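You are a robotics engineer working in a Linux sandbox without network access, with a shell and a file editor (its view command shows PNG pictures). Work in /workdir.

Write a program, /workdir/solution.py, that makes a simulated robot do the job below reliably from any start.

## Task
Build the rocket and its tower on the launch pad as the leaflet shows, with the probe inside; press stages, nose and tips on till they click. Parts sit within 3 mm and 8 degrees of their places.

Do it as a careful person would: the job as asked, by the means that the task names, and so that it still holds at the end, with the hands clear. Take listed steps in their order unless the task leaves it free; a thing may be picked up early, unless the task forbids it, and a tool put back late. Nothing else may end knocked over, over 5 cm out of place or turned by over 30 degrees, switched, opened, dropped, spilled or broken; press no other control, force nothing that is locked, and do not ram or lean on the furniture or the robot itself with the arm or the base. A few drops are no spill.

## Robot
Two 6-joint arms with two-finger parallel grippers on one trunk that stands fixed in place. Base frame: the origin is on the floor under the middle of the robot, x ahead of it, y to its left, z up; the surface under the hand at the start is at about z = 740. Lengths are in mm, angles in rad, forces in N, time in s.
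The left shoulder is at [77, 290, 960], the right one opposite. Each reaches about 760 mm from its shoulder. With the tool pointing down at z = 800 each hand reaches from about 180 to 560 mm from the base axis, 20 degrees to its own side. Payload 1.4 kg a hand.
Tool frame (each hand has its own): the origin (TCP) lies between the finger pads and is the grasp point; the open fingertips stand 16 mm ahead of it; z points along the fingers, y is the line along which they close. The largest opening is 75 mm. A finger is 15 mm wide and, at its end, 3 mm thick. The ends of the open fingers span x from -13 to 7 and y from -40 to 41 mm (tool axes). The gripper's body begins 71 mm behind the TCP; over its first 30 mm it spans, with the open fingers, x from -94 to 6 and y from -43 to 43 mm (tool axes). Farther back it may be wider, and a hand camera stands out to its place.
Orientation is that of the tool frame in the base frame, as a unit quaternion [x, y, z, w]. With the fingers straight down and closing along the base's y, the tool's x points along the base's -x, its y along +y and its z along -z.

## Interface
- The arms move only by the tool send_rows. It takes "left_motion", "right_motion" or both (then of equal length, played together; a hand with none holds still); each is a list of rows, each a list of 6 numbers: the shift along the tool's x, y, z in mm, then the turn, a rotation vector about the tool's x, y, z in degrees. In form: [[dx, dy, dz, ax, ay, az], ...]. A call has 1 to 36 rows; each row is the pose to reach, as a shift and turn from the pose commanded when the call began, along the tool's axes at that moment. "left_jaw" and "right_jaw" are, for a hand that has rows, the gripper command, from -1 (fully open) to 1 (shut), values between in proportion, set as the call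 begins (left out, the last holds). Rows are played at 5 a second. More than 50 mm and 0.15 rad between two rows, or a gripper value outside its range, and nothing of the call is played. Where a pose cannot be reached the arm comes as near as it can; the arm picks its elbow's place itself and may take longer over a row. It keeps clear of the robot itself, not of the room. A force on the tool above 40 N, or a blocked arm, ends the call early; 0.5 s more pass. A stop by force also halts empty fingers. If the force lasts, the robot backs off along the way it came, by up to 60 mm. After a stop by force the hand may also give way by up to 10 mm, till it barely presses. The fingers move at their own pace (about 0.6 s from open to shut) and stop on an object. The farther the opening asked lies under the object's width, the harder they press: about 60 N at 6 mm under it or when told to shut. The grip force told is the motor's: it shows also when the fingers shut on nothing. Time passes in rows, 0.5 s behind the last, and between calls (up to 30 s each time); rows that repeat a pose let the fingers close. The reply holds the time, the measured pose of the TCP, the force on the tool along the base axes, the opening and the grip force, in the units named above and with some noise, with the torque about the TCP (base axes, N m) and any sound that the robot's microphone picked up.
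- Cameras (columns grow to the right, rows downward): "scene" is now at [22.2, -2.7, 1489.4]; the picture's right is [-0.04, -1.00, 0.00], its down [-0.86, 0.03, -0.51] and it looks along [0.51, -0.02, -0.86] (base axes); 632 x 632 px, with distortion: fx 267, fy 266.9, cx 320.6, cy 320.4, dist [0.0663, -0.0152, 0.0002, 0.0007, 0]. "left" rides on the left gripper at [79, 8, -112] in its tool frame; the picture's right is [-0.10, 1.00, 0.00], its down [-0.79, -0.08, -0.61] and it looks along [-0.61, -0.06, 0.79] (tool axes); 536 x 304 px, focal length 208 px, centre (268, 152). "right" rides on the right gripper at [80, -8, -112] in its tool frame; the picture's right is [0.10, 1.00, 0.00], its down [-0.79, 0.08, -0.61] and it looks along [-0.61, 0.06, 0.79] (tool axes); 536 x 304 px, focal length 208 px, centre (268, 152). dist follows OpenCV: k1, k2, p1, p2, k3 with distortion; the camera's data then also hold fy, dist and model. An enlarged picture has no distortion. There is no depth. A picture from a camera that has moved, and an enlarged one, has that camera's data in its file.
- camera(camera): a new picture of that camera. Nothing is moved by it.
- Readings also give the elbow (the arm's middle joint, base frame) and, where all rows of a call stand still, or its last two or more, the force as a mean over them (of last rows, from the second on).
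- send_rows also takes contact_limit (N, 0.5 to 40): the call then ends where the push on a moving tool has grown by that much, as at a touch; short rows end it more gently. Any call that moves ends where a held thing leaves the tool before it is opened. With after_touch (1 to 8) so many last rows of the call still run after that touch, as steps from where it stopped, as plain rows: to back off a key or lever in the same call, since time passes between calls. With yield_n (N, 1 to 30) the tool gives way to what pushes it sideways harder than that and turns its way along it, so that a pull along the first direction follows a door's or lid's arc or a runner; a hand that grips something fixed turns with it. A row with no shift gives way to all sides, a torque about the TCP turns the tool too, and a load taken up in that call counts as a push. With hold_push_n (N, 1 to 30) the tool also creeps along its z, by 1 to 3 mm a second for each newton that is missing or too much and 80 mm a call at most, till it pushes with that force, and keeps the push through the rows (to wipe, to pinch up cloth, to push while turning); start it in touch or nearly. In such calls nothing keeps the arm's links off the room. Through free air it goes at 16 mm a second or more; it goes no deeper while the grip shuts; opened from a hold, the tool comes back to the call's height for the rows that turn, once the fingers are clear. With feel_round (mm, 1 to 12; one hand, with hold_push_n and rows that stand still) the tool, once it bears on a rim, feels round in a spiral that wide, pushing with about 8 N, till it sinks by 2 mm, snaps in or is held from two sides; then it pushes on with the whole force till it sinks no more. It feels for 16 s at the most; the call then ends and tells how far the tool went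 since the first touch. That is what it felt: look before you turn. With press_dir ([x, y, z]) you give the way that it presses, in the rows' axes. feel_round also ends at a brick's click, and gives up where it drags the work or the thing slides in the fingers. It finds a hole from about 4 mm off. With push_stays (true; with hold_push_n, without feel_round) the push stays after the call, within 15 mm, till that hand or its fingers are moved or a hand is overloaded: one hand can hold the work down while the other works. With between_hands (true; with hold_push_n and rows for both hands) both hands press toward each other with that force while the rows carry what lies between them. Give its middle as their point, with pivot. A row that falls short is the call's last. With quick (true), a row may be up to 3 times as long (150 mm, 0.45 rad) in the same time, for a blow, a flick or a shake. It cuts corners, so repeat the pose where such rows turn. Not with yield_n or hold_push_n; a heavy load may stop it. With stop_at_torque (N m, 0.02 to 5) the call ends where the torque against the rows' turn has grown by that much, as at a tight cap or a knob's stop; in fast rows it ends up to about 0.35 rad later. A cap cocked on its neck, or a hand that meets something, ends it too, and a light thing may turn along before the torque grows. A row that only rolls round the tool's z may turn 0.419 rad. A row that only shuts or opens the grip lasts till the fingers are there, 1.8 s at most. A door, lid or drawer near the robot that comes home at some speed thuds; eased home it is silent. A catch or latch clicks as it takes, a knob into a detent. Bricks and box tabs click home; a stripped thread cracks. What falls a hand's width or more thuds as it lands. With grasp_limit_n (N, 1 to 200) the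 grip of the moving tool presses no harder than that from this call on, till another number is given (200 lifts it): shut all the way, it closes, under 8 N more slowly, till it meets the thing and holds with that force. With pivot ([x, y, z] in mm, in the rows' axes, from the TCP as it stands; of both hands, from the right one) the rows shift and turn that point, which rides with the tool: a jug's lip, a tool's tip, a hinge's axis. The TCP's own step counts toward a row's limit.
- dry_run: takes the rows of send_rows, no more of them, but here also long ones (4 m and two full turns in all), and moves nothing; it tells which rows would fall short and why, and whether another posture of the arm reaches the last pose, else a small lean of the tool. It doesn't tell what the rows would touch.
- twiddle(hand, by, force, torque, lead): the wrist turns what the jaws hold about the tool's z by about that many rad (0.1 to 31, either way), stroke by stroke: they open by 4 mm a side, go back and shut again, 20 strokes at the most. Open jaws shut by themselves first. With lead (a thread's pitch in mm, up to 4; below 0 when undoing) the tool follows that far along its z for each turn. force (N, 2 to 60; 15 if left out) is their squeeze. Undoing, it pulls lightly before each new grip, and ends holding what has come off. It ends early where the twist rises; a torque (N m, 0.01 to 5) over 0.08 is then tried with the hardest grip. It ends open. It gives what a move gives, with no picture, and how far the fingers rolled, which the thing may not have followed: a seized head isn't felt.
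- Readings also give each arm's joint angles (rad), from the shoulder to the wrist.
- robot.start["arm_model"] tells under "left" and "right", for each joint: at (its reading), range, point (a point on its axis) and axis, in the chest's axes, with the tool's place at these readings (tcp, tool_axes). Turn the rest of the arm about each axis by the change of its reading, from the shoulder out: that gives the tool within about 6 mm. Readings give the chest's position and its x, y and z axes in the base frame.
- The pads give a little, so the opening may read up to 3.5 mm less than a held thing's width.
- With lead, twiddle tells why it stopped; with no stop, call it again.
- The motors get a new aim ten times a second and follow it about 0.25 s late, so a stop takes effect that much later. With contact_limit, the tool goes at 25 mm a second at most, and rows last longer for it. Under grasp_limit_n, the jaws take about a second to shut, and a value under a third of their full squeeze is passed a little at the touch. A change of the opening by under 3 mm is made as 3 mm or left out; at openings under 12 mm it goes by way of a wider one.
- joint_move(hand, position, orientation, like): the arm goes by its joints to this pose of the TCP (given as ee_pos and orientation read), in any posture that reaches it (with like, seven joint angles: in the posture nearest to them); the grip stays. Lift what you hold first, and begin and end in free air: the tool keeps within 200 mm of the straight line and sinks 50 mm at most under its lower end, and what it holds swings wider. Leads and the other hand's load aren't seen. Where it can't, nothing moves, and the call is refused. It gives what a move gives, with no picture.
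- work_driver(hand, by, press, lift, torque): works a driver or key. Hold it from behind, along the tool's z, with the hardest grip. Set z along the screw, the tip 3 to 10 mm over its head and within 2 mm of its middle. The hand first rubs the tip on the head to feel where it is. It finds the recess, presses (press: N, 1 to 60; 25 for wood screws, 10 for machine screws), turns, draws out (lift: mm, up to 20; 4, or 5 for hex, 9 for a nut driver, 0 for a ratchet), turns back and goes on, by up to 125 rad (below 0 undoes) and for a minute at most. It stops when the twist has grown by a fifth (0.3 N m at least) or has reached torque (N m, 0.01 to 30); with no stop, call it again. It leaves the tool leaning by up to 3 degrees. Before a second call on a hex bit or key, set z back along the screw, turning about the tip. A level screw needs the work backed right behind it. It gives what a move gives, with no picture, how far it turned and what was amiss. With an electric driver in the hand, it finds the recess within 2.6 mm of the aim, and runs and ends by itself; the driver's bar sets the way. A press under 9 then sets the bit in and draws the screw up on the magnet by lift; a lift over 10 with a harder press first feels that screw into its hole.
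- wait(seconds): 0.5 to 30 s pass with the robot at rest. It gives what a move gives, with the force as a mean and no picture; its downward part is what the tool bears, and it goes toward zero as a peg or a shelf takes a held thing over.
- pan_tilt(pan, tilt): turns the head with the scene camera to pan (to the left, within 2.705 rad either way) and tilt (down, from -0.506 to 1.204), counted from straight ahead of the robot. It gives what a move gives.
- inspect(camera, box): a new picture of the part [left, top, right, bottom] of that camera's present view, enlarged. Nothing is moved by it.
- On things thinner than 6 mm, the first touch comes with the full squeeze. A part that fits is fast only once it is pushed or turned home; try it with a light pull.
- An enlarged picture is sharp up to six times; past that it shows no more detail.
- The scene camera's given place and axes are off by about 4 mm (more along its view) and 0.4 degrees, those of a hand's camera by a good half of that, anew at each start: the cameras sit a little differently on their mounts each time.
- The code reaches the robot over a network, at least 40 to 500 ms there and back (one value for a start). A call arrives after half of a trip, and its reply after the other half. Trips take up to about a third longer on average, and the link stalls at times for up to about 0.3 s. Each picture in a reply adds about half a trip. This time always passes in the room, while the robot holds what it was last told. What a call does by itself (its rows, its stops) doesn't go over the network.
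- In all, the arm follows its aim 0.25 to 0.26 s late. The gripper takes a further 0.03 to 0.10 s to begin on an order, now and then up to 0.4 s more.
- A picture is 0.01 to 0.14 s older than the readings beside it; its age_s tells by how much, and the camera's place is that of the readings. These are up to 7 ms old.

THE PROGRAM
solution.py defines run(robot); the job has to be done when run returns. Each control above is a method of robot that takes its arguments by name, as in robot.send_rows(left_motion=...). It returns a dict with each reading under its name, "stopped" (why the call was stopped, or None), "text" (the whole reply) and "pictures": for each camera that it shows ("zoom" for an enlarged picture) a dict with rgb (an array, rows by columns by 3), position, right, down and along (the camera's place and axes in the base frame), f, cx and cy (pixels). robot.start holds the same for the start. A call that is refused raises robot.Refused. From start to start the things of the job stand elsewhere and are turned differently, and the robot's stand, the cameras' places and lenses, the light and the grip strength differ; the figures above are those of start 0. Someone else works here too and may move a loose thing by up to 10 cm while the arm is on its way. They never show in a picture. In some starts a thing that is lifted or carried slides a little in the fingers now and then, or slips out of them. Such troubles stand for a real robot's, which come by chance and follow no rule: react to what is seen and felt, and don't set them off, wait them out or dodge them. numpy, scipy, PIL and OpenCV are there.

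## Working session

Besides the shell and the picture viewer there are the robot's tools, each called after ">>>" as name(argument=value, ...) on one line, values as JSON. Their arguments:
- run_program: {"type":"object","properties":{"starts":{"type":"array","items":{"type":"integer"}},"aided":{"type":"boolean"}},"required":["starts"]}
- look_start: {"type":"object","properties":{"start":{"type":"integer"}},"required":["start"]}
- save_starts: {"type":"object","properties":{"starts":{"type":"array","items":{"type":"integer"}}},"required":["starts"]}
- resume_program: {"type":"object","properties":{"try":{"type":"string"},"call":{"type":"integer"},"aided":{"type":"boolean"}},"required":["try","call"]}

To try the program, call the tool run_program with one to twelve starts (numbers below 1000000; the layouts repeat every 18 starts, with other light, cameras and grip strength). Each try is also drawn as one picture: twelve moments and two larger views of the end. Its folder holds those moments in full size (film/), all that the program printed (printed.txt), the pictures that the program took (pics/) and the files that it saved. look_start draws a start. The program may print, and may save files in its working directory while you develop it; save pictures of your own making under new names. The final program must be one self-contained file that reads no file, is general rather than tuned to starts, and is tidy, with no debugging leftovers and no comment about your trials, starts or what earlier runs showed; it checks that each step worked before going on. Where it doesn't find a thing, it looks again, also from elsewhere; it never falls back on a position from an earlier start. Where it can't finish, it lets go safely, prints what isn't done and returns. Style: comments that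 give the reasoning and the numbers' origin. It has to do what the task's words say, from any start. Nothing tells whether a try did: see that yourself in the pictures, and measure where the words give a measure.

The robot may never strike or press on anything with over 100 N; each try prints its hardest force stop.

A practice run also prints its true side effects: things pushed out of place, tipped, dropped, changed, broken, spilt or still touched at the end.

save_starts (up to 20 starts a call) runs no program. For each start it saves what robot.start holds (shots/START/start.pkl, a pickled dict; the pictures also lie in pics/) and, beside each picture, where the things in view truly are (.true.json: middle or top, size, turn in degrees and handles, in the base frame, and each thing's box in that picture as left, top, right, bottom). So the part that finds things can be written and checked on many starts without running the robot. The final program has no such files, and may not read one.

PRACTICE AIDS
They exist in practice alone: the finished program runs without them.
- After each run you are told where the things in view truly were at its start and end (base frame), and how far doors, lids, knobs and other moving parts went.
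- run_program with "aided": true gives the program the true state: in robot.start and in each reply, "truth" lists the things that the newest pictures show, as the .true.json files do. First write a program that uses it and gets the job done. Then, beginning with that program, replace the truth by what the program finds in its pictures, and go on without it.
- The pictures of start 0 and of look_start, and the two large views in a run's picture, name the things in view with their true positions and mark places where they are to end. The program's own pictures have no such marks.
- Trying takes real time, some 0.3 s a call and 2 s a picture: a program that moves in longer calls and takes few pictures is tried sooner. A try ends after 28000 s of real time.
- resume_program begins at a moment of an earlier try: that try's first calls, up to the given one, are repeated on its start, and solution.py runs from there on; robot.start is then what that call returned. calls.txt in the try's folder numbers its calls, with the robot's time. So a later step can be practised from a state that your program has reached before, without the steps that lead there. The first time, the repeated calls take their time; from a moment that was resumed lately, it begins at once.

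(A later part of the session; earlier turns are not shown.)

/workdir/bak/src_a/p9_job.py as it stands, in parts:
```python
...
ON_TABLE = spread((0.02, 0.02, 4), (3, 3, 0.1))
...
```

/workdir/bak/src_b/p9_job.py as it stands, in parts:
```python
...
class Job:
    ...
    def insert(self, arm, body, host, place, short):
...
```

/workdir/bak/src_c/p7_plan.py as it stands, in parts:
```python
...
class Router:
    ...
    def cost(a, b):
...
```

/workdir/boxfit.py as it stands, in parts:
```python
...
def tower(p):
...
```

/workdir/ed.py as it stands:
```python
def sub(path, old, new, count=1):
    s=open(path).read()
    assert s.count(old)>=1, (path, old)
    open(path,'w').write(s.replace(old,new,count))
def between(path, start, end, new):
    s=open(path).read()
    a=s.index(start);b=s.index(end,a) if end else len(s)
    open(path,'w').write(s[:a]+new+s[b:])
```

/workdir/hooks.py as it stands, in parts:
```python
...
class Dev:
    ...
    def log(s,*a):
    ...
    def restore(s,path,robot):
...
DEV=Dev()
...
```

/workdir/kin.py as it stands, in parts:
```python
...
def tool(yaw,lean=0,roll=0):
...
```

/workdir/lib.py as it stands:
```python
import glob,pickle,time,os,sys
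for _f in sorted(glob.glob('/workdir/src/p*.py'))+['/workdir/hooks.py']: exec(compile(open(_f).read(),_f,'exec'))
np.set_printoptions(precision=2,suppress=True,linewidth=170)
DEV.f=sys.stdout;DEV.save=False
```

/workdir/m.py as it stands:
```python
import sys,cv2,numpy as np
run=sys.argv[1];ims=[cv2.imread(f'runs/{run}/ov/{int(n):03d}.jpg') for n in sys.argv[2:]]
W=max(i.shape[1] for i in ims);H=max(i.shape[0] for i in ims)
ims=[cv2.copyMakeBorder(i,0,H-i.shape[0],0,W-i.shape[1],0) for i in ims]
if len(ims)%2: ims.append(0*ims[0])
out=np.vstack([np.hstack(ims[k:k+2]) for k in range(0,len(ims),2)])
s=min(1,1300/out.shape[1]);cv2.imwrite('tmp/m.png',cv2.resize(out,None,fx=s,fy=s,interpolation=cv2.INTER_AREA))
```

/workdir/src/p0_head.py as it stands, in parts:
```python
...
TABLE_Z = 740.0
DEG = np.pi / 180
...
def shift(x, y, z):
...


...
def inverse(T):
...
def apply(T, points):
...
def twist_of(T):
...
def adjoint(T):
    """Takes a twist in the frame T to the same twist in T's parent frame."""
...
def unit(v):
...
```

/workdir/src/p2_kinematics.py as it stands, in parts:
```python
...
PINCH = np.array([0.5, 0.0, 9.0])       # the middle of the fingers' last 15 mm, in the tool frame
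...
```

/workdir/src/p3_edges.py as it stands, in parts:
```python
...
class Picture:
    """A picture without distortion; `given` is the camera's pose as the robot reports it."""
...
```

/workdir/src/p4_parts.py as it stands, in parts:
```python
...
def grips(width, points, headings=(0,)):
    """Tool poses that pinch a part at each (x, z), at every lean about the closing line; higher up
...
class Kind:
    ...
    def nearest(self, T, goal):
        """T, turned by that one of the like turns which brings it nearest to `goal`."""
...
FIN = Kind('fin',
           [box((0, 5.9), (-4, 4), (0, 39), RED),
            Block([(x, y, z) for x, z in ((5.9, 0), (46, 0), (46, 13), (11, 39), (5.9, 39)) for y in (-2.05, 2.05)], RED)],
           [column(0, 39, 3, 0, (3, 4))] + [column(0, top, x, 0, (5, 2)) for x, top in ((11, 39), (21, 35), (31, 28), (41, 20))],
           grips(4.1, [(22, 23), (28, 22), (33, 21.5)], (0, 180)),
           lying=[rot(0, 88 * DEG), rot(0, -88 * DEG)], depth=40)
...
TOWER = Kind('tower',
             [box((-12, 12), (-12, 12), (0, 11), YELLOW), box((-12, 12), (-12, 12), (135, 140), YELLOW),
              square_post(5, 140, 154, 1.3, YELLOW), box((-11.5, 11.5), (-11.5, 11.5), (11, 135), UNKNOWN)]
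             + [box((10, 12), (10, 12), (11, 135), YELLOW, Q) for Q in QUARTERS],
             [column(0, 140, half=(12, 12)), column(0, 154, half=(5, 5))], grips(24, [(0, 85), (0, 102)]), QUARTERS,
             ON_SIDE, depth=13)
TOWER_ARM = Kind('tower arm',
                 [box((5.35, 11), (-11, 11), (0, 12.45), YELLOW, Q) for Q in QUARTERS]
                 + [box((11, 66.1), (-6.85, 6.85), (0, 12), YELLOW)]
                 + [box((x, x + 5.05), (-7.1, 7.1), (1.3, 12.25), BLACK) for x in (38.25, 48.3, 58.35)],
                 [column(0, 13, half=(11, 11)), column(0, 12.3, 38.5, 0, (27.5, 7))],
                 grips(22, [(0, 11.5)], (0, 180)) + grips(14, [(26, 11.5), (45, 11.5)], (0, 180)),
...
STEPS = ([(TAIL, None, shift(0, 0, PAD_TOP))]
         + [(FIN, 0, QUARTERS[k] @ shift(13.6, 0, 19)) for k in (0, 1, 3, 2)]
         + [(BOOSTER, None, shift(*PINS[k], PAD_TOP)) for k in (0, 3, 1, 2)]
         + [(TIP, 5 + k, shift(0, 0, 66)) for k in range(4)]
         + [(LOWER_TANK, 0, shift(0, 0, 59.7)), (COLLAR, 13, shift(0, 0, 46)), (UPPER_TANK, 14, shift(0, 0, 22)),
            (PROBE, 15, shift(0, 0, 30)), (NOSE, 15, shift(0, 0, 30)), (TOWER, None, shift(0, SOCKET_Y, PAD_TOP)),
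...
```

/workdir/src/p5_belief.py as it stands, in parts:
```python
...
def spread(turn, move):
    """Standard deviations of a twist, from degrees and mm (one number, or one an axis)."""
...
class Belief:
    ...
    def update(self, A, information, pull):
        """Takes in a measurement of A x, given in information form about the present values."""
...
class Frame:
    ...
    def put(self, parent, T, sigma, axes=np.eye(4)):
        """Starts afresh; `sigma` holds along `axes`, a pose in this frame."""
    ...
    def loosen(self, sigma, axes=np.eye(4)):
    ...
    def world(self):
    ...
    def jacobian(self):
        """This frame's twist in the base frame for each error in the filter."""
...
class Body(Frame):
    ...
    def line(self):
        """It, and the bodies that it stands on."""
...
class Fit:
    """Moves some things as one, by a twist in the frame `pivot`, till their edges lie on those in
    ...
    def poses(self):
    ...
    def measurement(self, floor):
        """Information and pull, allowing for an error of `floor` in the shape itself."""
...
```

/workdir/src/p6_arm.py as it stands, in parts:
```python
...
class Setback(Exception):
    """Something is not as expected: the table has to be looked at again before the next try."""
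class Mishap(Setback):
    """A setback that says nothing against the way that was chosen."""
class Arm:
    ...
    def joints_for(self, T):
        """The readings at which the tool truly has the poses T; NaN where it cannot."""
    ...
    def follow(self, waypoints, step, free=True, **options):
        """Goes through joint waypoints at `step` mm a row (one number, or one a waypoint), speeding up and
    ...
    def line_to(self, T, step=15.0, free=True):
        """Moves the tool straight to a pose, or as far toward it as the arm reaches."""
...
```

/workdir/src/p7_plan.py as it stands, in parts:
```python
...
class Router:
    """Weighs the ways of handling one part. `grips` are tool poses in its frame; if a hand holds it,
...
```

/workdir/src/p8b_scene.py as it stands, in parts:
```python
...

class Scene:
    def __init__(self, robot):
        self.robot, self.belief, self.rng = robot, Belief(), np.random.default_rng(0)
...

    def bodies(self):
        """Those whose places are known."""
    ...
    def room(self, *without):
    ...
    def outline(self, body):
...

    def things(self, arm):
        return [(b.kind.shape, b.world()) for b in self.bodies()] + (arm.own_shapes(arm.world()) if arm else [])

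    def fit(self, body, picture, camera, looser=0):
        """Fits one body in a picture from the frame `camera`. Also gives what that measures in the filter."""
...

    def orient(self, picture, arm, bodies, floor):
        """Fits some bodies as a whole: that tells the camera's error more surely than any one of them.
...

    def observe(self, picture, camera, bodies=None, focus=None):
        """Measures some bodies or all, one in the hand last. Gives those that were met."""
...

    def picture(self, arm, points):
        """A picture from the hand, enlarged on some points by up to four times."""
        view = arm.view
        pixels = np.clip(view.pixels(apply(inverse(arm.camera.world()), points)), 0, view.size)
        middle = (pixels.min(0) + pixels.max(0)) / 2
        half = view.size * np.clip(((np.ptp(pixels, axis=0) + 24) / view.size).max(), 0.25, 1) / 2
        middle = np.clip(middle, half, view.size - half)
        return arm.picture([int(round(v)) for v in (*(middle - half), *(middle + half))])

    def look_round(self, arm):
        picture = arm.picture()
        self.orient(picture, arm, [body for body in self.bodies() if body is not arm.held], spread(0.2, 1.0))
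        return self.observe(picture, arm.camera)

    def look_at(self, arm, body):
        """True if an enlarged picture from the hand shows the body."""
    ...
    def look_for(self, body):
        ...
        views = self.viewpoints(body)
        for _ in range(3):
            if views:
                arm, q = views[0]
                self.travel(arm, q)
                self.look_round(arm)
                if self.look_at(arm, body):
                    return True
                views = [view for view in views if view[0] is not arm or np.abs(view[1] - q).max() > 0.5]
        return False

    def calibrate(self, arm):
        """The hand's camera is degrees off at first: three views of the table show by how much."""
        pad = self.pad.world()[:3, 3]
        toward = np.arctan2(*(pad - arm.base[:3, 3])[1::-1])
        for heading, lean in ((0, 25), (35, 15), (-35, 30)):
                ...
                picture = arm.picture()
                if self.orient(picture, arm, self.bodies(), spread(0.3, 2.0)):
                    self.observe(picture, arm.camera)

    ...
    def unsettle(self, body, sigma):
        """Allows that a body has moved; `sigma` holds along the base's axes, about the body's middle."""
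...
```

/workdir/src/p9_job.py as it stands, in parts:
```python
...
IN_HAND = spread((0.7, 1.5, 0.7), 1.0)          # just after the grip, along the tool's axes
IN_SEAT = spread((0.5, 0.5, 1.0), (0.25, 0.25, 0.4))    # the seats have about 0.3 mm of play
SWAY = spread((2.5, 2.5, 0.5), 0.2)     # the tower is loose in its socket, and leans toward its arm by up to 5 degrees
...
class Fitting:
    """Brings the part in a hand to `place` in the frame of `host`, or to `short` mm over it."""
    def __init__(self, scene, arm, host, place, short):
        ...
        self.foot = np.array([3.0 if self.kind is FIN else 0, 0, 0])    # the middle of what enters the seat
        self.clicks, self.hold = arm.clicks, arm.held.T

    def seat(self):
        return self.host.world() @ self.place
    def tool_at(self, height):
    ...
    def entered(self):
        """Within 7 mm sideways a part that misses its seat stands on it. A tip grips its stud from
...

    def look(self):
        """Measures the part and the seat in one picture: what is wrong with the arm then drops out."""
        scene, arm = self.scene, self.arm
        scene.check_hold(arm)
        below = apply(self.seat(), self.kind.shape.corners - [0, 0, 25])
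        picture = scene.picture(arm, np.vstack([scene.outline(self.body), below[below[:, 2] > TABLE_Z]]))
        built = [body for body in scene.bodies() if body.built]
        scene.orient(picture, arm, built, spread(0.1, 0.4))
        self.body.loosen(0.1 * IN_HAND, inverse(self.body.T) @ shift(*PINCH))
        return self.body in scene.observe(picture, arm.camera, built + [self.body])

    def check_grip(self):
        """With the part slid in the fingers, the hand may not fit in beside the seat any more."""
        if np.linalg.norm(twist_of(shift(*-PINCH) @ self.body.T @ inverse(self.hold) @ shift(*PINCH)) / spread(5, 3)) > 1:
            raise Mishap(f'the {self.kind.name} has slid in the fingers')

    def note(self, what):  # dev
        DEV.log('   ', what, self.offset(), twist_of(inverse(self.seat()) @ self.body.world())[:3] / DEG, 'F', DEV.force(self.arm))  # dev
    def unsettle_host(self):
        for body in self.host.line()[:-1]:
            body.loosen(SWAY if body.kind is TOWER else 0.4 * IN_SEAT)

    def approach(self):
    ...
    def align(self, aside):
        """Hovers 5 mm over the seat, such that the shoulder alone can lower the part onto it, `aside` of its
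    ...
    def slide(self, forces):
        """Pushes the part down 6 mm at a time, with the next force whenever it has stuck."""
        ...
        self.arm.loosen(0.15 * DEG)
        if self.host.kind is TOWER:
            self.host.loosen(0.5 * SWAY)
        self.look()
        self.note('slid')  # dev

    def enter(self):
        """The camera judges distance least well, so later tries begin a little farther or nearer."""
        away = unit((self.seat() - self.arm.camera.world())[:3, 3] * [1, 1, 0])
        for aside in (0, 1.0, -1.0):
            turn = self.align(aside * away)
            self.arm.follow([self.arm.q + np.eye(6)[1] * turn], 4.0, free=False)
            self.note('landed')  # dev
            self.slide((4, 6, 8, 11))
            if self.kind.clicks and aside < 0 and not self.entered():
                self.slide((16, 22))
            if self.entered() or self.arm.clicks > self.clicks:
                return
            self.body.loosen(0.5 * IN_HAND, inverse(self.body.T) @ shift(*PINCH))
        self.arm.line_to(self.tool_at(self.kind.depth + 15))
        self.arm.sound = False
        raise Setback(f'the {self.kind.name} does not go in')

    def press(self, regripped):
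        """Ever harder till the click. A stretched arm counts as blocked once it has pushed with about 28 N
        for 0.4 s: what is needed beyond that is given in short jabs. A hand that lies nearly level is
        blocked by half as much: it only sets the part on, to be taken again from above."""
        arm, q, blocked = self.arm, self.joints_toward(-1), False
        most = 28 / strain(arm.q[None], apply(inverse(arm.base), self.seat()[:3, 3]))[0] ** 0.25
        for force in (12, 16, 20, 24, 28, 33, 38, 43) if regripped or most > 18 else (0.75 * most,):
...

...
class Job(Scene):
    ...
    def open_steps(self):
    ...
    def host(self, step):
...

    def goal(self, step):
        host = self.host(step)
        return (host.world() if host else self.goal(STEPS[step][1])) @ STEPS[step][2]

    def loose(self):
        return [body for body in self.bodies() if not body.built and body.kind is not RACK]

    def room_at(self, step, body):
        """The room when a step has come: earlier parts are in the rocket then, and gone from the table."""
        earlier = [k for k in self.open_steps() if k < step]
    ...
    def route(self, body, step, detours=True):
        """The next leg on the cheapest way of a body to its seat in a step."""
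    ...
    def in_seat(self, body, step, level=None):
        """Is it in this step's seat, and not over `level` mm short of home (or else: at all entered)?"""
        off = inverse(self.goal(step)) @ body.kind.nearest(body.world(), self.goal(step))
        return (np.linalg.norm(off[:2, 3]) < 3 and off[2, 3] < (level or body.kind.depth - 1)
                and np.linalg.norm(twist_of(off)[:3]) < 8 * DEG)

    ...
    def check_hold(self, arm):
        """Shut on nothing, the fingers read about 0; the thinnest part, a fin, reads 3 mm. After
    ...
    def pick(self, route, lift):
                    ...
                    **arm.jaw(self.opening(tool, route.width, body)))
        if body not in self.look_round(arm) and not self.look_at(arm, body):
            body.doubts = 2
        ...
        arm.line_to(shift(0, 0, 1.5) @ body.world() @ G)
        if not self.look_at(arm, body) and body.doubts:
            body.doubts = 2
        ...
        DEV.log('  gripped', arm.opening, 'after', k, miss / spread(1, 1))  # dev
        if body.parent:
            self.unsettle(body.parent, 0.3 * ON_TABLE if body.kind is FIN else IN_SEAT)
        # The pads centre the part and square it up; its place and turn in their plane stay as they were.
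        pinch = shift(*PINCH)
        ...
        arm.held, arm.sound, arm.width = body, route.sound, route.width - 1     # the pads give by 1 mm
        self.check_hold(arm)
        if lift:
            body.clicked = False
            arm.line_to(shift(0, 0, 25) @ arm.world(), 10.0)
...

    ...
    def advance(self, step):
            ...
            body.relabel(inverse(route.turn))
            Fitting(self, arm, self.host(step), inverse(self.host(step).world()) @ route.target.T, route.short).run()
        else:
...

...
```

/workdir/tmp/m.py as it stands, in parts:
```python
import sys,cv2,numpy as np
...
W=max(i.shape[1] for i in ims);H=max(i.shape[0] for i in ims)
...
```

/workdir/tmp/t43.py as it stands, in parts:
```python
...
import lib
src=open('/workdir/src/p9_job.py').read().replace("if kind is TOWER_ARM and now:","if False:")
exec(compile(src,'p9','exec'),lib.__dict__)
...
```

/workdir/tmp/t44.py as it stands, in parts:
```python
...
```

View /workdir/tmp/m.png

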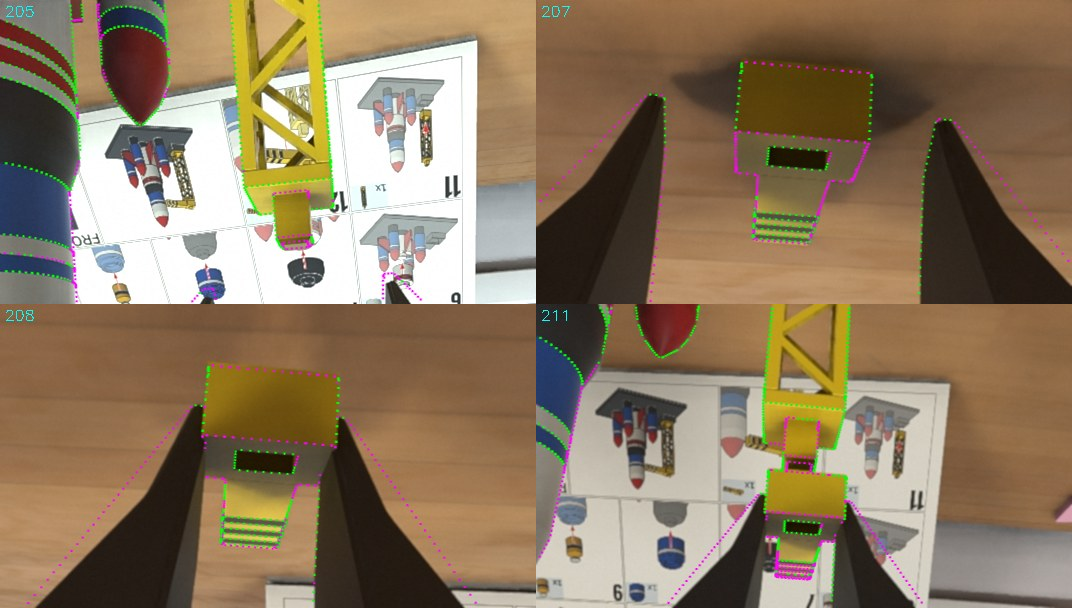

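```bash
cd /workdir && sed -n '/== step 19 pick tower arm left/,$p' runs/029_start41/log.txt | grep -v "travel\|orient" | sed 's/\(pic [0-9]*\) .*\(tower:.*\)/\1 \2/' | head -32 | cut -c1-150; python3 m.py 029_start41 217 218 219 222
```

```text
== step 19 pick tower arm left cost 7.95 lean 66 at [576. -38. 909.] seat short 0 t 1507 call 712
      pic 215 tower:63/0.96/0.9 towem:83/0.49/0.6
      pic err tower arm [10.25 -8.96 -1.27] tilt 9.09 9
      pic 216 tower:32/0.52/1.7 towem:32/0.76/0.8
      pic err tower arm [ 9.84 -8.92 -1.02] tilt 9.13 9
  gripped 21.3 after 1 [ 0.05  0.55 -0.3   0.56  1.06 -0.24]
    slid tower arm 0.49 0.72 [ 0.37 -2.48  0.58 -2.63  0.4  -0.99]
      pic 217 towem:119/0.72/0.9
      pic err tower arm [ 7.18 -8.76 -0.81] tilt 7.0 10
  lifted True [-0.65 -2.47  0.2   1.75  0.27 -2.73] 21.3
== step 19 deliver tower arm left cost 28.27 lean 68 at [578. -37. 909.] seat short 0 t 1532 call 723
      pic 218 tower:96/0.84/1.3 towem:57/0.78/0.1
      pic err tower arm [ 8.36 -8.2   0.67] tilt 5.26 8
      pic 219 tower:167/0.94/1.3 towem:120/0.85/0.4
      pic err tower arm [ 8.35 -8.25  0.66] tilt 5.17 8
    hover [-0.29 -0.73 -0.08 -0.21 -2.22] 0.72 False
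    hover [-0.3  -0.7  -0.07 -0.26 -1.87] 2.78 False
    hover [-0.06 -0.77  0.03  0.06 -1.21] 2.75 False
    hover [ 0.38 -0.49  0.21 -0.92  0.29] 5.55 False
    hover [ 0.22 -1.03  0.09  0.82 -0.71] 2.36 False
    hover [ 0.28 -0.66  0.17 -0.31  0.08] 4.68 False
      pic 220 tower:77/0.93/0.6 towem:118/0.82/0.4
      pic err tower arm [ 7.47 -8.69  1.02] tilt 1.32 4
    hover [ 0.26 -0.68  0.18 -1.1  -0.35] 4.87 True
    hover [ 0.06 -1.12  0.32  0.34 -0.97] 3.01 False
    hover [ 0.25 -1.02  0.66 -0.01  0.64] 4.04 False
    hover [ 0.16 -0.94  0.37  0.06 -0.06] 4.13 False
      pic 221 tower:72/0.85/0.4 towem:118/0.80/0.2
      pic err tower arm [ 7.65 -7.77  0.12] tilt 1.53 5
    hover [ 0.13 -0.95  0.36 -0.54 -0.33] 4.05 True
    landed [ 0.41  0.26 13.58] [-0.06  0.98 -0.39] F [1.3, 0.0, 1.3]
    slide 4 [ 0.27  0.03 12.87] [-0.03  0.84 -0.57] F [0.3, -0.1, 4.5]
```

View /workdir/tmp/m.png

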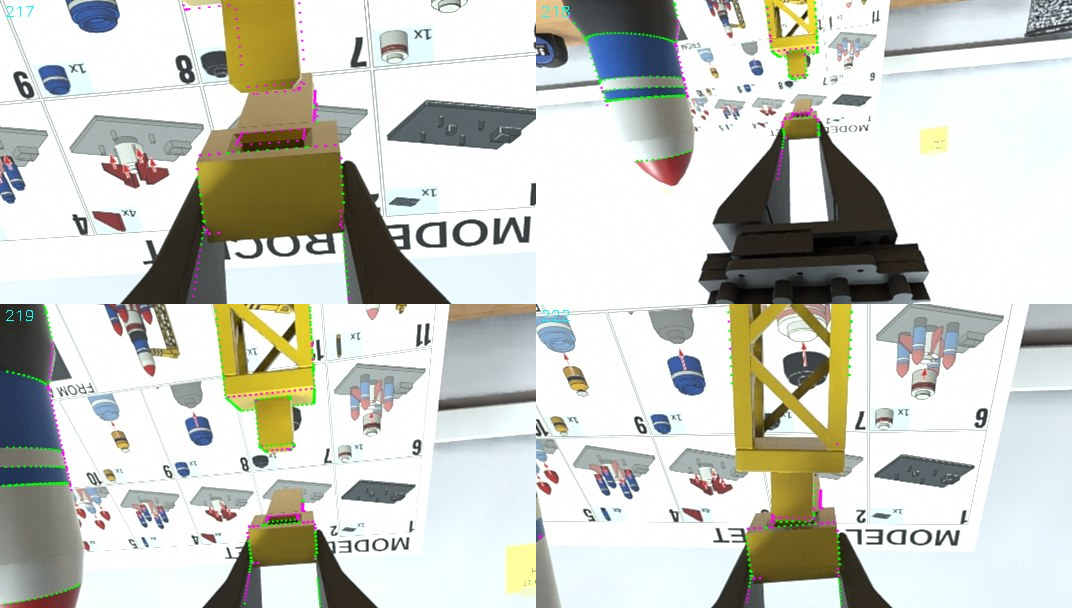

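```bash
cd /workdir && cat > tmp/t46.py <<'EOF'
import sys;sys.path.insert(0,'/workdir')
from lib import *
import glob
for run in sys.argv[1:]:
    cks=sorted(glob.glob(f'runs/{run}/ck/*.pkl'),key=lambda p:int(os.path.basename(p)[:-4]))
    for p in cks:
        job=DEV.restore(p,None)
        if job.open_steps()[0]==19: break
    body=[b for b in job.loose() if b.kind is TOWER_ARM][0]
    R=Router(job.arms,TOWER_ARM);st=R.seat(job.goal(19),job.room(body))
    print(run,p,job.goal(19)[:3,3],'clutter',len(job.clutter))
    for i in range(2):
        for g in np.argsort(st.cost[i])[:12]:
            if np.isfinite(st.cost[i,g]):
                G=R.grips[g];tool=job.goal(19)@G
                print(' ',i,'cost %.1f'%st.cost[i,g],'pinch',apply(G,PINCH),'z',tool[:3,2],'lean %.0f'%np.degrees(np.arctan2(-tool[2,0],-tool[2,2])),'q',(job.arms[i].joints_for(tool)/DEG).round())
EOF
OMP_NUM_THREADS=1 python3 tmp/t46.py 029_start41 029_start47 029_start38
```

```text
029_start41 runs/029_start41/ck/683.pkl [569.09 -36.87 892.43] clutter 12
  0 cost 3.4 pinch [ 0.    0.   12.65] z [-0.01 -0.92 -0.38] lean 67 q [-20.  62. -46. -51. -59. -47.]
  0 cost 3.4 pinch [ 0.    0.   12.07] z [-0.02 -0.97 -0.26] lean 75 q [-19.  59. -32. -73. -65. -38.]
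  0 cost 3.6 pinch [45.    0.   12.07] z [-0.02 -0.97 -0.26] lean 75 q [-23.  63. -39. -76. -62. -32.]
  0 cost 4.4 pinch [ 0.   0.  11.5] z [-0.02 -0.99 -0.13] lean 82 q [ -18.   58.  -22. -100.  -70.  -22.]
  0 cost 5.4 pinch [ 0.   0.  11.5] z [-0.02 -1.   -0.  ] lean 90 q [ -17.   63.  -17. -133.  -72.    1.]
  0 cost 6.8 pinch [ 0.   0.  11.5] z [-0.01 -0.99  0.13] lean 97 q [ -17.   72.  -23. -162.  -70.   25.]
029_start47 runs/029_start47/ck/804.pkl [562.43  57.79 892.42] clutter 21
  0 cost 3.0 pinch [45.    0.   12.65] z [-0.02 -0.92 -0.38] lean 67 q [-14.  60. -43. -44. -63. -54.]
  0 cost 3.5 pinch [ 0.    0.   12.65] z [-0.02 -0.92 -0.38] lean 67 q [-10.  60. -45. -33. -65. -64.]
  0 cost 3.8 pinch [45.    0.   12.07] z [-0.02 -0.97 -0.26] lean 75 q [-13.  57. -30. -62. -69. -46.]
  0 cost 4.0 pinch [ 0.    0.   12.07] z [-0.02 -0.97 -0.26] lean 75 q [ -8.  58. -34. -47. -72. -58.]
  0 cost 5.5 pinch [ 0.   0.  11.5] z [-0.02 -0.99 -0.13] lean 82 q [ -7.  55. -21. -74. -79. -43.]
  0 cost 7.2 pinch [ 0.   0.  11.5] z [-0.02 -1.   -0.  ] lean 90 q [  -6.   59.   -9. -138.  -82.    5.]
  0 cost 9.1 pinch [ 0.    0.   13.31] z [-0.01 -0.79 -0.61] lean -52 q [ -7.  67. -51. -21. -51. 104.]
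029_start38 runs/029_start38/ck/736.pkl [556.63  69.12 892.31] clutter 4
  0 cost 1.8 pinch [45.    0.   13.06] z [ 0.   -0.87 -0.5 ] lean 60 q [-16.  52. -34. -47. -56. -60.]
  0 cost 1.9 pinch [ 0.    0.   13.31] z [ 0.   -0.79 -0.61] lean 53 q [-13.  54. -40. -32. -51. -69.]
  0 cost 2.0 pinch [26.    0.   13.31] z [ 0.   -0.79 -0.61] lean 53 q [-16.  55. -42. -35. -50. -65.]
  0 cost 2.0 pinch [ 0.    0.   13.06] z [ 0.   -0.87 -0.5 ] lean 60 q [-12.  51. -33. -40. -58. -69.]
  0 cost 2.2 pinch [45.    0.   13.31] z [ 0.   -0.79 -0.61] lean 53 q [-18.  56. -44. -36. -49. -62.]
  0 cost 2.5 pinch [45.    0.   12.65] z [ 0.   -0.92 -0.38] lean 68 q [-15.  50. -25. -60. -63. -56.]
  0 cost 2.7 pinch [ 0.    0.   12.65] z [ 0.   -0.92 -0.38] lean 68 q [-10.  50. -26. -50. -66. -66.]
  0 cost 3.7 pinch [45.    0.   12.07] z [ 0.01 -0.97 -0.26] lean 75 q [-13.  49. -16. -77. -70. -48.]
  0 cost 3.9 pinch [ 0.    0.   12.07] z [ 0.01 -0.97 -0.26] lean 75 q [ -8.  49. -18. -62. -73. -61.]
  0 cost 4.5 pinch [ 0.    0.   13.31] z [ 0.   -0.61 -0.79] lean -38 q [-10.  56. -38. -27. -37. 102.]
  0 cost 5.1 pinch [ 0.   0.  13.4] z [ 0.   -0.71 -0.71] lean -45 q [ -9.  55. -33. -33. -44. 101.]
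  0 cost 5.1 pinch [ 0.    0.   13.06] z [ 0.   -0.5  -0.87] lean -30 q [-12.  58. -45. -21. -29. 103.]
```

```bash
cd /workdir && for s in 36 38 41 47 49 53; do echo "-- $s"; grep "slid [a-z]\|SETBACK\|!! \|lifted False" runs/029_start$s/log.txt | grep -v "heard: snap" | sed 's/  */ /g' | cut -c1-100 | grep -v "tower arm\|nose 0\.\|no way\|blocked"; done; python3 - <<'EOF'
import sys;sys.path.insert(0,'/workdir/tmp')
from t44 import load
tr=load('029_start38')
for n,name,k,r,e in tr:
    if 758<=n<=770:
        print(n,name[:5],r.get('left_ee_pos'),r.get('left_gripper_width'),r.get('left_finger_force'),[(t['centre'],t['yaw'],t['tilt']) for t in r.get('truth',[]) if 'tower arm' in t['name']],[l for l in r['text'].split('\n') if l.startswith(('heard','stopped'))])
EOF
```

```text
-- 36
 slid tower 0.82 0.99 [ 0.23 -2.15 0.41 1.48 0.19 -1.42]
 slid fin 0.73 0.91 [ 0.34 -3.12 -0.08 1.5 0.32 1.18]
 slid fin 0.72 0.88 [ 0.21 -1.78 0.04 1.64 0.48 0.63]
 slid fin 0.7 0.95 [ 0.19 -1.09 0.23 0.2 0.24 0.9 ]
 slid fin 0.53 0.8 [ 0.37 -0.1 -0.33 -0.02 -0.11 0.48]
!! SETBACK the left arm did not get where it was sent
!! SETBACK the left arm did not get where it was sent
!! SETBACK the nose is not between the fingers
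-- 38
 slid fin 0.66 0.87 [ 0.08 -0.79 0.18 0.2 0.14 0.67]
 slid fin 0.42 0.65 [-1.77 1.41 1.98 -0.27 -0.01 -0.37]
 slid fin 0.39 0.96 [ 0. 0.01 -0.17 -0.12 -0.33 0.37]
 !! stopped in row 5 (left hand): the held thing left the tool; the commanded pose is now the measur
-- 41
 slid fin 0.69 0.94 [-0.11 -0.12 0.21 0.17 -0.16 0.59]
 slid fin 0.33 0.98 [-0.17 -0.85 0.75 -0.17 0.22 0.14]
 slid tip 0.64 0.87 [ 0.01 0.01 2.06 1.08 1.44 -0.13]
 !! stopped in row 6 (right hand): the force on the tool passed its limit at 40 N (the readings are 
!! SETBACK the tip is not where it was
-- 47
 slid fin 0.6 0.82 [-0.05 -0.4 -0.08 0.09 0.22 0.84]
 slid fin 0.52 0.79 [-1.61 -0.41 -1.92 0.95 -0.7 0.28]
 slid fin 0.82 1.0 [ 0.11 0.4 0.12 -0.77 -0.05 -0.07]
 slid fin 0.28 0.87 [ 0.11 -1.35 -0. -0.24 -0.89 -2.18]
 slid fin 0.71 0.93 [ 0.52 -5.1 0.22 2.13 0.21 0.44]
!! SETBACK the right arm did not get where it was sent
 lifted False [ 0. 0. 0. -0. -0. -0.] 12.8
 lifted False [ 0. -0. 0. -0. 0. 0.] 21.2
!! SETBACK the left arm did not get where it was sent
-- 49
 slid fin 0.63 0.89 [-0.08 -0.18 0.17 0.45 0.09 0.94]
 slid fin 0.7 0.85 [-0.34 -2.08 -0.16 0.61 -0.05 -1.34]
 slid fin 0.75 0.94 [ 0.11 -0.73 0.19 -0.61 -0.1 -0.38]
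 slid fin 0.58 0.74 [-1.54 -0.1 0.15 -0.14 -0.09 -0.81]
 slid fin 0.06 0.9 [-0.12 -0.79 0.03 0.27 0.43 1.08]
-- 53
 slid fin 0.53 0.79 [-0.32 -0.45 0.02 0.29 0.02 0.9 ]
 slid fin 0.57 0.99 [ 0.04 0.69 -0.27 -1.85 0.09 1.97]
 slid fin 0.78 0.96 [ 0.54 0.63 -0.14 -0.55 0.38 0.09]
 slid booster 0.68 0.86 [-0.19 0.51 -0. -0.11 0.11 -0.13]
 slid tip 0.55 0.82 [-0.01 -1.71 -0.05 0.47 -0.07 0.42]
758 send_ [409.2, 232.7, 941.0] 47.1 0.1 [([412.0, 156.0, 746.0], -90.0, 0)] []
759 send_ [411.2, 189.9, 781.7] 47.1 0.0 [([412.0, 156.0, 746.0], -90.0, 0)] []
760 joint [411.0, 190.1, 781.6] 47.1 0.1 [([412.0, 156.0, 746.0], -90.0, 0)] []
761 camer None None None [([412.0, 156.0, 746.0], -90.0, 0)] []
762 inspe None None None [([412.0, 156.0, 746.0], -90.0, 0)] []
763 send_ [411.9, 189.1, 760.7] 47.1 0.1 [([412.0, 156.0, 746.0], -90.0, 0)] []
764 inspe None None None [([412.0, 156.0, 746.0], -90.0, 0)] []
765 send_ [411.8, 189.1, 760.8] 21.0 55.9 [([412.0, 156.0, 747.0], -90.0, 0)] []
766 send_ [414.5, 190.4, 785.1] 0.0 35.6 [([423.0, 164.0, 746.0], -101.0, 0)] ['stopped in row 5 (left hand): the held thing left the tool; the commanded pose is now the measured one']
767 joint [414.4, 190.1, 784.9] 0.0 36.1 [([423.0, 164.0, 746.0], -101.0, 0)] []
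768 send_ [414.3, 190.0, 784.9] 30.9 0.1 [([423.0, 164.0, 746.0], -101.0, 0)] []
769 send_ [416.3, 190.5, 834.9] 30.9 0.0 [([423.0, 164.0, 746.0], -101.0, 0)] []
770 camer None None None [([423.0, 164.0, 746.0], -101.0, 0)] []
```

```bash
cd /workdir && cat src/p3_edges.py; cat resume.sh
```

```text
# ---------------------------------------------------------------------------
# Pictures: where a shape's edges should show, and where they do
# ---------------------------------------------------------------------------

class Picture:
    """A picture without distortion; `given` is the camera's pose as the robot reports it."""

    def __init__(self, data):
        self.rgb = np.asarray(data['rgb'], np.float32)
        self.f = data['f']
        self.centre = np.array([data['cx'], data['cy']]) - 0.5    # as array indices
        self.size = np.array(self.rgb.shape[1::-1])
        axes = np.array([data['right'], data['down'], data['along']]).T
        self.given = pose(Rotation.from_matrix(axes).as_matrix(), data['position'])
        self.turn = np.eye(4)       # from the camera to the picture, where that is not as it was taken
        self.faintest = 0.1         # the strength from which an edge counts as met
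        self.any_colour = True      # may a step of other colours than the expected ones stand in for it?
        self.blurred = {}

    def lens(self):
        return np.array([[self.f, 0, self.centre[0]], [0, self.f, self.centre[1]], [0, 0, 1]])

    def pixels(self, points):
        """Pixels of points that are given in the camera's frame."""
        return self.centre + self.f * points[..., :2] / np.maximum(points[..., 2:], 1e-3)

    def rays(self, pixels):
        return unit(np.c_[(pixels - self.centre) / self.f, np.ones(len(pixels))])

    def inside(self, pixels, margin=0):
        return np.all((pixels >= margin) & (pixels <= self.size - 1 - margin), axis=-1)

    def sample(self, pixels, blur=0.6):
        """Colours at an (n, m, 2) array of pixels."""
        if blur not in self.blurred:
            self.blurred[blur] = cv2.GaussianBlur(self.rgb, (0, 0), blur)
        return cv2.remap(self.blurred[blur], pixels.astype(np.float32), None, cv2.INTER_LINEAR,
                         borderMode=cv2.BORDER_REPLICATE)


def cast(things, eye, rays):
    """Follows rays (base frame) into a list of (shape, pose). Gives the distance, the index of
    the thing met (-1 for none), its colour's name and the colour to be expected in a picture."""
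    with np.errstate(divide='ignore'):
        depth = np.where(rays[:, 2] < -0.02, (TABLE_Z - eye[2]) / rays[:, 2], np.inf)
    colour = np.where(np.isfinite(depth), WOOD, UNKNOWN)
    which, upward = np.full(len(rays), -1), np.ones(len(rays))
    for i, (shape, T) in enumerate(things):
        to_centre = apply(T, shape.centre) - eye
        near = np.flatnonzero(to_centre @ to_centre - np.maximum(rays @ to_centre, 0) ** 2 < shape.radius ** 2)
        if len(near):
            t, normal, c = shape.hit(apply(inverse(T), eye), rays[near] @ T[:3, :3])
            first = t < depth[near]
            k = near[first]
            depth[k], which[k], colour[k], upward[k] = t[first], i, c[first], normal[first] @ T[2, :3]
    return depth, which, colour, WALLS[colour] + (TOPS - WALLS)[colour] * upward[:, None]


def summit(s, values, k):
    """For each row of values over s: where the parabola through those round the k-th has its top."""
    a, b, c = (values[np.arange(len(k)), k + j] for j in (-1, 0, 1))
    return s[k] + (s[1] - s[0]) * np.clip(0.5 * (a - c) / (a - 2 * b + c - 1e-9), -0.5, 0.5)


class Edges:
    """The edge points of things[wanted] that show in a picture, each with the change of colour
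    that is expected across it. Rays cast just to both sides of a point tell both."""

    def __init__(self, picture, camera, things, wanted, spacing=3.0):
        eye, to_camera = camera[:3, 3], inverse(camera)
        found = [(np.zeros((0, 3)),) * 2 + (np.zeros(0, int),) * 2]
        for i in wanted:
            shape, T = things[i]
            centre = apply(to_camera @ T, shape.centre)
            reach = 2 * picture.f * shape.radius / max(centre[2] - shape.radius, 1)
            if centre[2] > -shape.radius and picture.inside(picture.pixels(centre), -reach):
                points, along = shape.edges(apply(inverse(T), eye))
                every = int(spacing * np.linalg.norm(centre) / picture.f / EDGE_STEP) + 1
                index = np.arange(0, len(points), every)
                found.append((points[index], along[index], np.full(len(index), i), index))
        self.picture = picture
        self.points, self.along, self.owner, self.index = (np.concatenate(part) for part in zip(*found))
        self.place(camera, [T for _, T in things])
        self.keep((self.seen[:, 2] > 25) & picture.inside(self.pixel, 2))

        distance = np.linalg.norm(self.seen, axis=1)
        aside = np.maximum(1.2, 0.3 * picture.f / distance)[:, None] * self.normal
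        rays = picture.rays(np.vstack([self.pixel - aside, self.pixel + aside])) @ camera[:3, :3].T
        depth, which, colour, rgb = (a.reshape(2, len(distance), *a.shape[1:]) for a in cast(things, eye, rays))
        slack = 1.0 + 7.0 * distance / picture.f + 0.02 * distance
        own = (which == self.owner) & (np.abs(depth - distance) < slack)
        # Either side may be lit more or less than expected, so a change of hue counts more than one of brightness.
        values, vectors = np.linalg.eigh(np.eye(3) + np.einsum('kni,knj->nij', rgb, rgb) / 85 ** 2)
        self.whiten = vectors / np.sqrt(values)[:, None]
        self.contrast = np.einsum('nc,ncd->nd', rgb[1] - rgb[0], self.whiten)
        # How surely each would show: a crease between faces of one colour is lost in the hand's shadow.
        self.clear = np.minimum(np.linalg.norm(self.contrast, axis=1), 50) * np.where(colour[0] == colour[1], 0.25, 1)
        self.outward = own[0] * 1.0 - own[1]
        self.keep(own.any(0) & (depth > distance - slack).all(0) & (colour > GLINT).all(0)
                  & (np.linalg.norm(rgb[1] - rgb[0], axis=1) > 20))

    def keep(self, mask):
        for name, value in list(vars(self).items()):
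            if isinstance(value, np.ndarray):
                setattr(self, name, value[mask])

    def place(self, camera, poses):
        """Projects the points for these poses of the camera and the things."""
        T = (inverse(camera) @ np.array(poses))[self.owner]
        self.seen = np.einsum('nij,nj->ni', T[:, :3, :3], self.points) + T[:, :3, 3]
        ahead = self.seen + 0.1 * np.einsum('nij,nj->ni', T[:, :3, :3], self.along)
        self.pixel = self.picture.pixels(self.seen)
        self.normal = unit(self.picture.pixels(ahead) - self.pixel)[:, ::-1] * [-1, 1]

    def jacobian(self):
        """Pixels across the edge for a twist of its thing, taken in the camera's frame."""
        n, p = self.normal, self.seen
        g = np.c_[n, -(n * p[:, :2]).sum(1) / p[:, 2]] * self.picture.f / p[:, 2:]
        return np.c_[np.cross(p, g), g]

    def strength(self, change):
        """How much (n, m, 3) changes of colour look like the expected ones, from 0 to 1."""
        size = np.linalg.norm(self.contrast, axis=1)[:, None]
        along = np.maximum(np.einsum('nmc,nc->nm', change, self.contrast) / size, 0)
        alike = along / (np.linalg.norm(change, axis=2) + 0.5)
        return along * alike ** 2 / (along + 0.25 * size + 2)

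    def changes(self, reach):
        """Offsets across each edge to `reach` px and a step more, and the changes of colour (n, m, 3) there."""
        step = 0.5 if reach <= 4 else 1.0 if reach <= 10 else 2.0
        s = np.arange(-int(reach / step) - 3, int(reach / step) + 4) * step
        line = self.pixel[:, None] + s[:, None] * self.normal[:, None]
        tangent = max(1.0, step) * (self.normal[:, ::-1] * [1, -1])[:, None]
        colour = sum(self.picture.sample(line + k * tangent, max(0.6, step * 0.7)) for k in (-1, 0, 1)) / 3
        return s[2:-2], (colour[:, 4:] - colour[:, :-4]) @ self.whiten * self.picture.inside(line[:, 2:-2], 1)[..., None]

    def match(self, reach):
        """Gives the offset to the likeliest step of colour across each edge, and that step's strength."""
        s, change = self.changes(reach)
        steep = np.einsum('nmc,nc->nm', change, self.contrast)
        peak = (steep[:, 1:-1] >= steep[:, :-2]) & (steep[:, 1:-1] > steep[:, 2:])
        strength = self.strength(change)[:, 1:-1] * peak
        k = (strength * np.exp(-0.5 * (s[1:-1] / reach) ** 2)).argmax(1)
        offset, strength = summit(s, steep, k + 1), strength[np.arange(len(k)), k]
        if not self.picture.any_colour:
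            return offset, strength
        # Gloss, or the leaflet or the floor behind a part, give other colours: there the steepest step counts a little.
        s, change = self.changes(4)
        steep = np.linalg.norm(change, axis=2)
        other = summit(s, steep, steep[:, 1:-1].argmax(1) + 1)
        use = (strength < 0.2) & (steep.max(1) > 5) & (np.abs(other) < min(reach, 3))
        return np.where(use, other, offset), np.where(use, 0.2, strength)

    def score(self, pixels, width):
        """Mean strength of the edges when they are put at (n, m, 2) pixels, for each of the m."""
        aside = width * self.normal[:, None]
        blur = max(0.6, round(0.6 * width, 1))
        change = self.picture.sample(pixels + aside, blur) - self.picture.sample(pixels - aside, blur)
        return (self.strength(change @ self.whiten) * self.picture.inside(pixels)).mean(0)


#!/bin/bash
# resume.sh RUN CALL : builds a solution.py that goes on from that checkpoint
cat > tmp/body_resume.py <<F
def run(robot):
    job=DEV.restore('/workdir/runs/$1/ck/$2.pkl',Spy(robot))
    try:
        job.build();job.finish()
    except Exception:
        DEV.log(traceback.format_exc());raise
    DEV.log('end',DEV.clock())
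F
./mk2.sh tmp/body_resume.py
```

```bash
cd /workdir && sed -n 1,75p src/p8_find.py
```

```text
# ---------------------------------------------------------------------------
# Finding things: enlarged pictures from the head are joined into one plan of the table
# ---------------------------------------------------------------------------

# All that the arms can reach (mm), and behind it what stands up from there; a pixel is 1 mm.
PLAN_X, PLAN_Y = (160, 870), (-700, 700)
ON_TABLE = spread((0.02, 0.02, 4), (3, 3, 0.1))


def table_plan(tiles, camera):
    """From pictures taken at the pose `camera`, the one that it would take if it looked straight down."""
    eye = camera[:3, 3]
    size = int(np.ptp(PLAN_Y)), int(np.ptp(PLAN_X))
    plan = Picture(dict(rgb=np.zeros((size[1], size[0], 3)), f=eye[2] - TABLE_Z, position=eye,
                        cx=PLAN_Y[1] - eye[1], cy=PLAN_X[1] - eye[0],
                        right=(0, -1, 0), down=(-1, 0, 0), along=(0, 0, -1)))
    plan.turn, plan.faintest, plan.any_colour = inverse(camera) @ plan.given, 0.2, False
    total = 1e-6
    for tile in tiles:
        H = plan.lens() @ plan.turn[:3, :3].T @ np.linalg.inv(tile.lens())
        inset = np.minimum.outer(*(np.minimum(np.arange(n), np.arange(n)[::-1]) for n in tile.size[::-1]))
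        weight = cv2.warpPerspective(inset.astype(np.float32) ** 2, H, size)[..., None]
        plan.rgb += weight * cv2.warpPerspective(cv2.GaussianBlur(tile.rgb, (0, 0), 0.6), H, size)
        total += weight
    plan.rgb /= total
    # The table's wood fills most of the plan, and so tells the colour of the light.
    warm = plan.rgb[..., 0] > 1.3 * plan.rgb[..., 2] + 20
    if warm.sum() < 2000:
        raise Setback('the table does not show')
    plan.rgb *= TOPS[WOOD] / np.median(plan.rgb[warm], axis=0)
    return plan


def likeness(rgb, colour):
    """How well each pixel passes for a colour in some light, from 0 to 1."""
    dark = 0.7 * WALLS[colour]
    span = 1.25 * TOPS[colour] - dark
    expected = dark + np.clip((rgb - dark) @ span / (span @ span), 0, 1)[..., None] * span
    off = np.linalg.norm(rgb - expected, axis=-1) / (0.1 * np.linalg.norm(expected, axis=-1) + 8)
    return 1 / (1 + off ** 4)


def liking(T):
    """From above, a lying cone can look like a standing one; most parts stand."""
    return 1.0 if T[2, 2] > 0.99 else 0.75


class Survey:
    """A plan in which things are sought by their colours, proved by their edges, and struck out."""

    def __init__(self, plan, rng, pad=None):
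        self.plan, self.camera, self.rng, self.pad = plan, plan.given, rng, pad
        self.eye = self.camera[:3, 3]
        rgb = cv2.GaussianBlur(plan.rgb, (0, 0), 0.8)
        # Of the parts, only the yellow lattice of the tower has no one colour.
        self.like = np.array([likeness(rgb, colour or YELLOW) for colour in range(len(TOPS))])
        self.unexplained = np.ones(rgb.shape[:2], np.float32)
        self.things = []
        self.notes = []  # dev
        wood = cv2.morphologyEx((self.like[WOOD] > 0.5).astype(np.uint8), cv2.MORPH_OPEN, np.ones((9, 9)))
        if not wood.any():
            raise Setback('the table does not show')
        outline = max(cv2.findContours(wood, cv2.RETR_EXTERNAL, cv2.CHAIN_APPROX_SIMPLE)[0], key=cv2.contourArea)
        self.table = cv2.fillConvexPoly(np.zeros_like(wood), cv2.convexHull(outline), 1)
        # Where parts may stand: among the wood, with the notches closed that they make in its outline.
        # The far half keeps its wide notches: the leaflet stands there, with pictures of parts on it.
        wood = cv2.morphologyEx(cv2.fillPoly(np.zeros_like(wood), [outline], 1), cv2.MORPH_CLOSE, np.ones((75, 75)))
        wood[len(wood) // 2:] = self.table[len(wood) // 2:]
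        self.ground = cv2.erode(wood, np.ones((9, 9)))

    def pixels(self, points):
        return self.plan.pixels(apply(inverse(self.camera), points))

    def points(self, pixels, z=TABLE_Z):
        rays = self.plan.rays(np.reshape(pixels, (-1, 2))) @ self.camera[:3, :3].T
```

```bash
cd /workdir && cat > tmp/e.py <<'EOF'
import sys;sys.path.insert(0,'/workdir')
from ed import *
J='/workdir/src/p9_job.py';S='/workdir/src/p8b_scene.py'
sub(S,"""    def things(self, arm):
        return [""","""    def things(self, arm):
        \"\"\"The bodies and a hand: the one given, or else one that holds something.\"\"\"
        arm = arm or next((arm for arm in self.arms if arm.held), None)
        return [""")
between(S,"    def orient(self, picture, arm,","    def observe(",'''    def orient(self, picture, camera, bodies, floor):
        """Fits some bodies as a whole: that tells the camera's error more surely than any one of them.
        `floor` allows for the errors of their own poses. True if enough of them was met."""
        T = camera.world()
        A = adjoint(inverse(T)) @ (self.pad.jacobian() - camera.jacobian())
        fit = Fit(picture, T, self.things(camera.parent), [self.bodies().index(body) for body in bodies], T,
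                  A @ self.belief.P @ A.T, self.rng)
        DEV.log('      pic orient', fit.count, fit.share, fit.twist / spread(1, 1))  # dev
        if fit.share > 0.3:
            self.belief.update(A, *fit.measurement(floor))
        return fit.share > 0.3

''')
between(S,"    def picture(self, arm, points):","    def look_round(",'''    def picture(self, arm, points):
        """A picture from the hand, enlarged on some points by up to four times."""
        return arm.picture(box_round(apply(inverse(arm.camera.world()), points), arm.view, 4))

    def head_picture(self, points):
        box = box_round(apply(inverse(self.head.world()), points), self.view, 6)
        return Picture(self.robot.inspect(camera='scene', box=box)['pictures']['zoom'])

''')
sub(S,"""class Scene:
""",'''def box_round(points, view, zoom):
    """The part of a camera's view that shows some points (in its frame), enlarged by no more than `zoom`."""
    pixels = np.clip(view.pixels(points), 0, view.size)
    half = view.size * np.clip(((np.ptp(pixels, axis=0) + 24) / view.size).max(), 1 / zoom, 1) / 2
    middle = np.clip((pixels.min(0) + pixels.max(0)) / 2, half, view.size - half)
    return [int(round(v)) for v in (*(middle - half), *(middle + half))]


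class Scene:
''')
sub(S,"self.orient(picture, arm, [body","self.orient(picture, arm.camera, [body")
sub(S,"self.orient(picture, arm, self.bodies()","self.orient(picture, arm.camera, self.bodies()")
between(J,"    def look(self):","    def check_grip(",'''    def look(self):
        """Measures the part and the seat in one picture: what is wrong with the arm then drops out."""
        scene, arm = self.scene, self.arm
        scene.check_hold(arm)
        below = apply(self.seat(), self.kind.shape.corners - [0, 0, 25])
        points = np.vstack([scene.outline(self.body), below[below[:, 2] > TABLE_Z]])
        self.body.loosen(0.1 * IN_HAND, inverse(self.body.T) @ shift(*PINCH))
        if self.both_cameras:
            self.compare(scene.head_picture(points), scene.head)
        return self.compare(scene.picture(arm, points), arm.camera)

    def compare(self, picture, camera):
        built = [body for body in self.scene.bodies() if body.built]
        self.scene.orient(picture, camera, [body for body in built if body.kind is not TOWER], spread(0.1, 0.4))
        return self.body in self.scene.observe(picture, camera, built + [self.body])

''')
sub(J,"""        self.clicks, self.hold = arm.clicks, arm.held.T
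""","""        self.clicks, self.hold = arm.clicks, arm.held.T
        self.both_cameras = self.kind is TOWER_ARM      # the hand sees it end-on, the head from the side
""")
between(J,"    def enter(self):","    def press(",'''    def enter(self):
        """The hand's camera judges distance least well. So later tries begin a little farther or nearer,
        and the head looks on too."""
        away = unit((self.seat() - self.arm.camera.world())[:3, 3] * [1, 1, 0])
        for k, aside in enumerate((0, 0, 1.3, -1.3, 2.6, -2.6)):
            turn = self.align(aside * away)
            self.arm.follow([self.arm.q + np.eye(6)[1] * turn], 4.0, free=False)
            self.note('landed')  # dev
            self.slide((4, 6, 8, 11))
            if self.kind.clicks and k == 3 and not self.entered():
                self.slide((16, 22))
            if self.entered() or self.arm.clicks > self.clicks:
                return
            self.body.loosen(0.5 * IN_HAND, inverse(self.body.T) @ shift(*PINCH))
            self.arm.line_to(shift(0, 0, 7) @ self.arm.world(), 8.0)
            self.unsettle_host()
            self.both_cameras = True
            self.look()
        self.arm.line_to(self.tool_at(self.kind.depth + 15))
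        self.arm.sound = False
        raise Setback(f'the {self.kind.name} does not go in')

''')
sub(J,"""        for body in self.host.line()[:-1]:
            body.loosen(SWAY if body.kind is TOWER else 0.4 * IN_SEAT)
""","""        if self.host.kind is TOWER:
            self.scene.right_tower(self.host)
        for body in self.host.line()[:-1]:
            body.loosen(0.4 * IN_SEAT)
""")
between(J,"    def goal(self, step):","    def loose(",'''    def goal(self, step):
        _, below, place = STEPS[step]
        return (self.pad.world() if below is None else self.goal(below)) @ place

    def right_tower(self, tower):
        """Without its arm, the tower stands about upright again."""
        tower.put(self.pad, STEPS[self.placed.index(tower)][2], 0.5 * SWAY)

''')
sub(J,"""        off = inverse(self.goal(step)) @ body.kind.nearest(body.world(), self.goal(step))
""","""        seat = self.host(step).world() @ STEPS[step][2]
        off = inverse(seat) @ body.kind.nearest(body.world(), seat)
""")
sub(J,"Fitting(self, arm, self.host(step), inverse(self.host(step).world()) @ route.target.T, route.short).run()",
"""place = STEPS[step][2] @ inverse(self.goal(step)) @ route.target.T
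            Fitting(self, arm, self.host(step), place, route.short).run()""")
between(J,"        if body not in self.look_round(arm) and not self.look_at(arm, body):","        if not self.look_at(arm, body) and body.doubts:",
'''        for _ in range(3):
            if body not in self.look_round(arm) and not self.look_at(arm, body):
                body.doubts = 2
                raise Mishap(f'the {body.kind.name} is not where it was')
            if np.linalg.norm(twist_of(inverse(tool) @ body.world() @ G) / spread(8, 20)) > 1:
                return      # so far from where it was thought to be, it may need another grip
            # The fingers come straight down on either side of it.
            miss, _ = arm.miss(body.world() @ G, PINCH)
            if (aside := np.linalg.norm(miss[3:5])) > 2.5:
                arm.line_to(shift(0, 0, -miss[5]) @ body.world() @ G)
            if aside < 7:
                break
        arm.line_to(shift(0, 0, 1.5) @ body.world() @ G)
''')
sub(J,"""        if body.parent:
            self.unsettle(body.parent, 0.3 * ON_TABLE if body.kind is FIN else IN_SEAT)
""","""        if parent := body.parent:
            self.unsettle(parent, 0.3 * ON_TABLE if body.kind is FIN else IN_SEAT)
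""")
sub(J,"""            self.check_hold(arm)
            before = body.T  # dev
""","""            if body.kind is TOWER_ARM and parent:
                self.right_tower(parent)
            self.check_hold(arm)
            before = body.T  # dev
""")
EOF
python3 tmp/e.py && ls runs/029_start41/ck | sort -n | tail -8 | tr '\n' ' ' && ./resume.sh 029_start41 712 && grep -n "arm = camera.parent\|arm=camera.parent" hooks.py
```

```text
649.pkl 660.pkl 683.pkl 693.pkl 712.pkl 723.pkl 774.pkl 794.pkl 42:        arm=camera.parent
```

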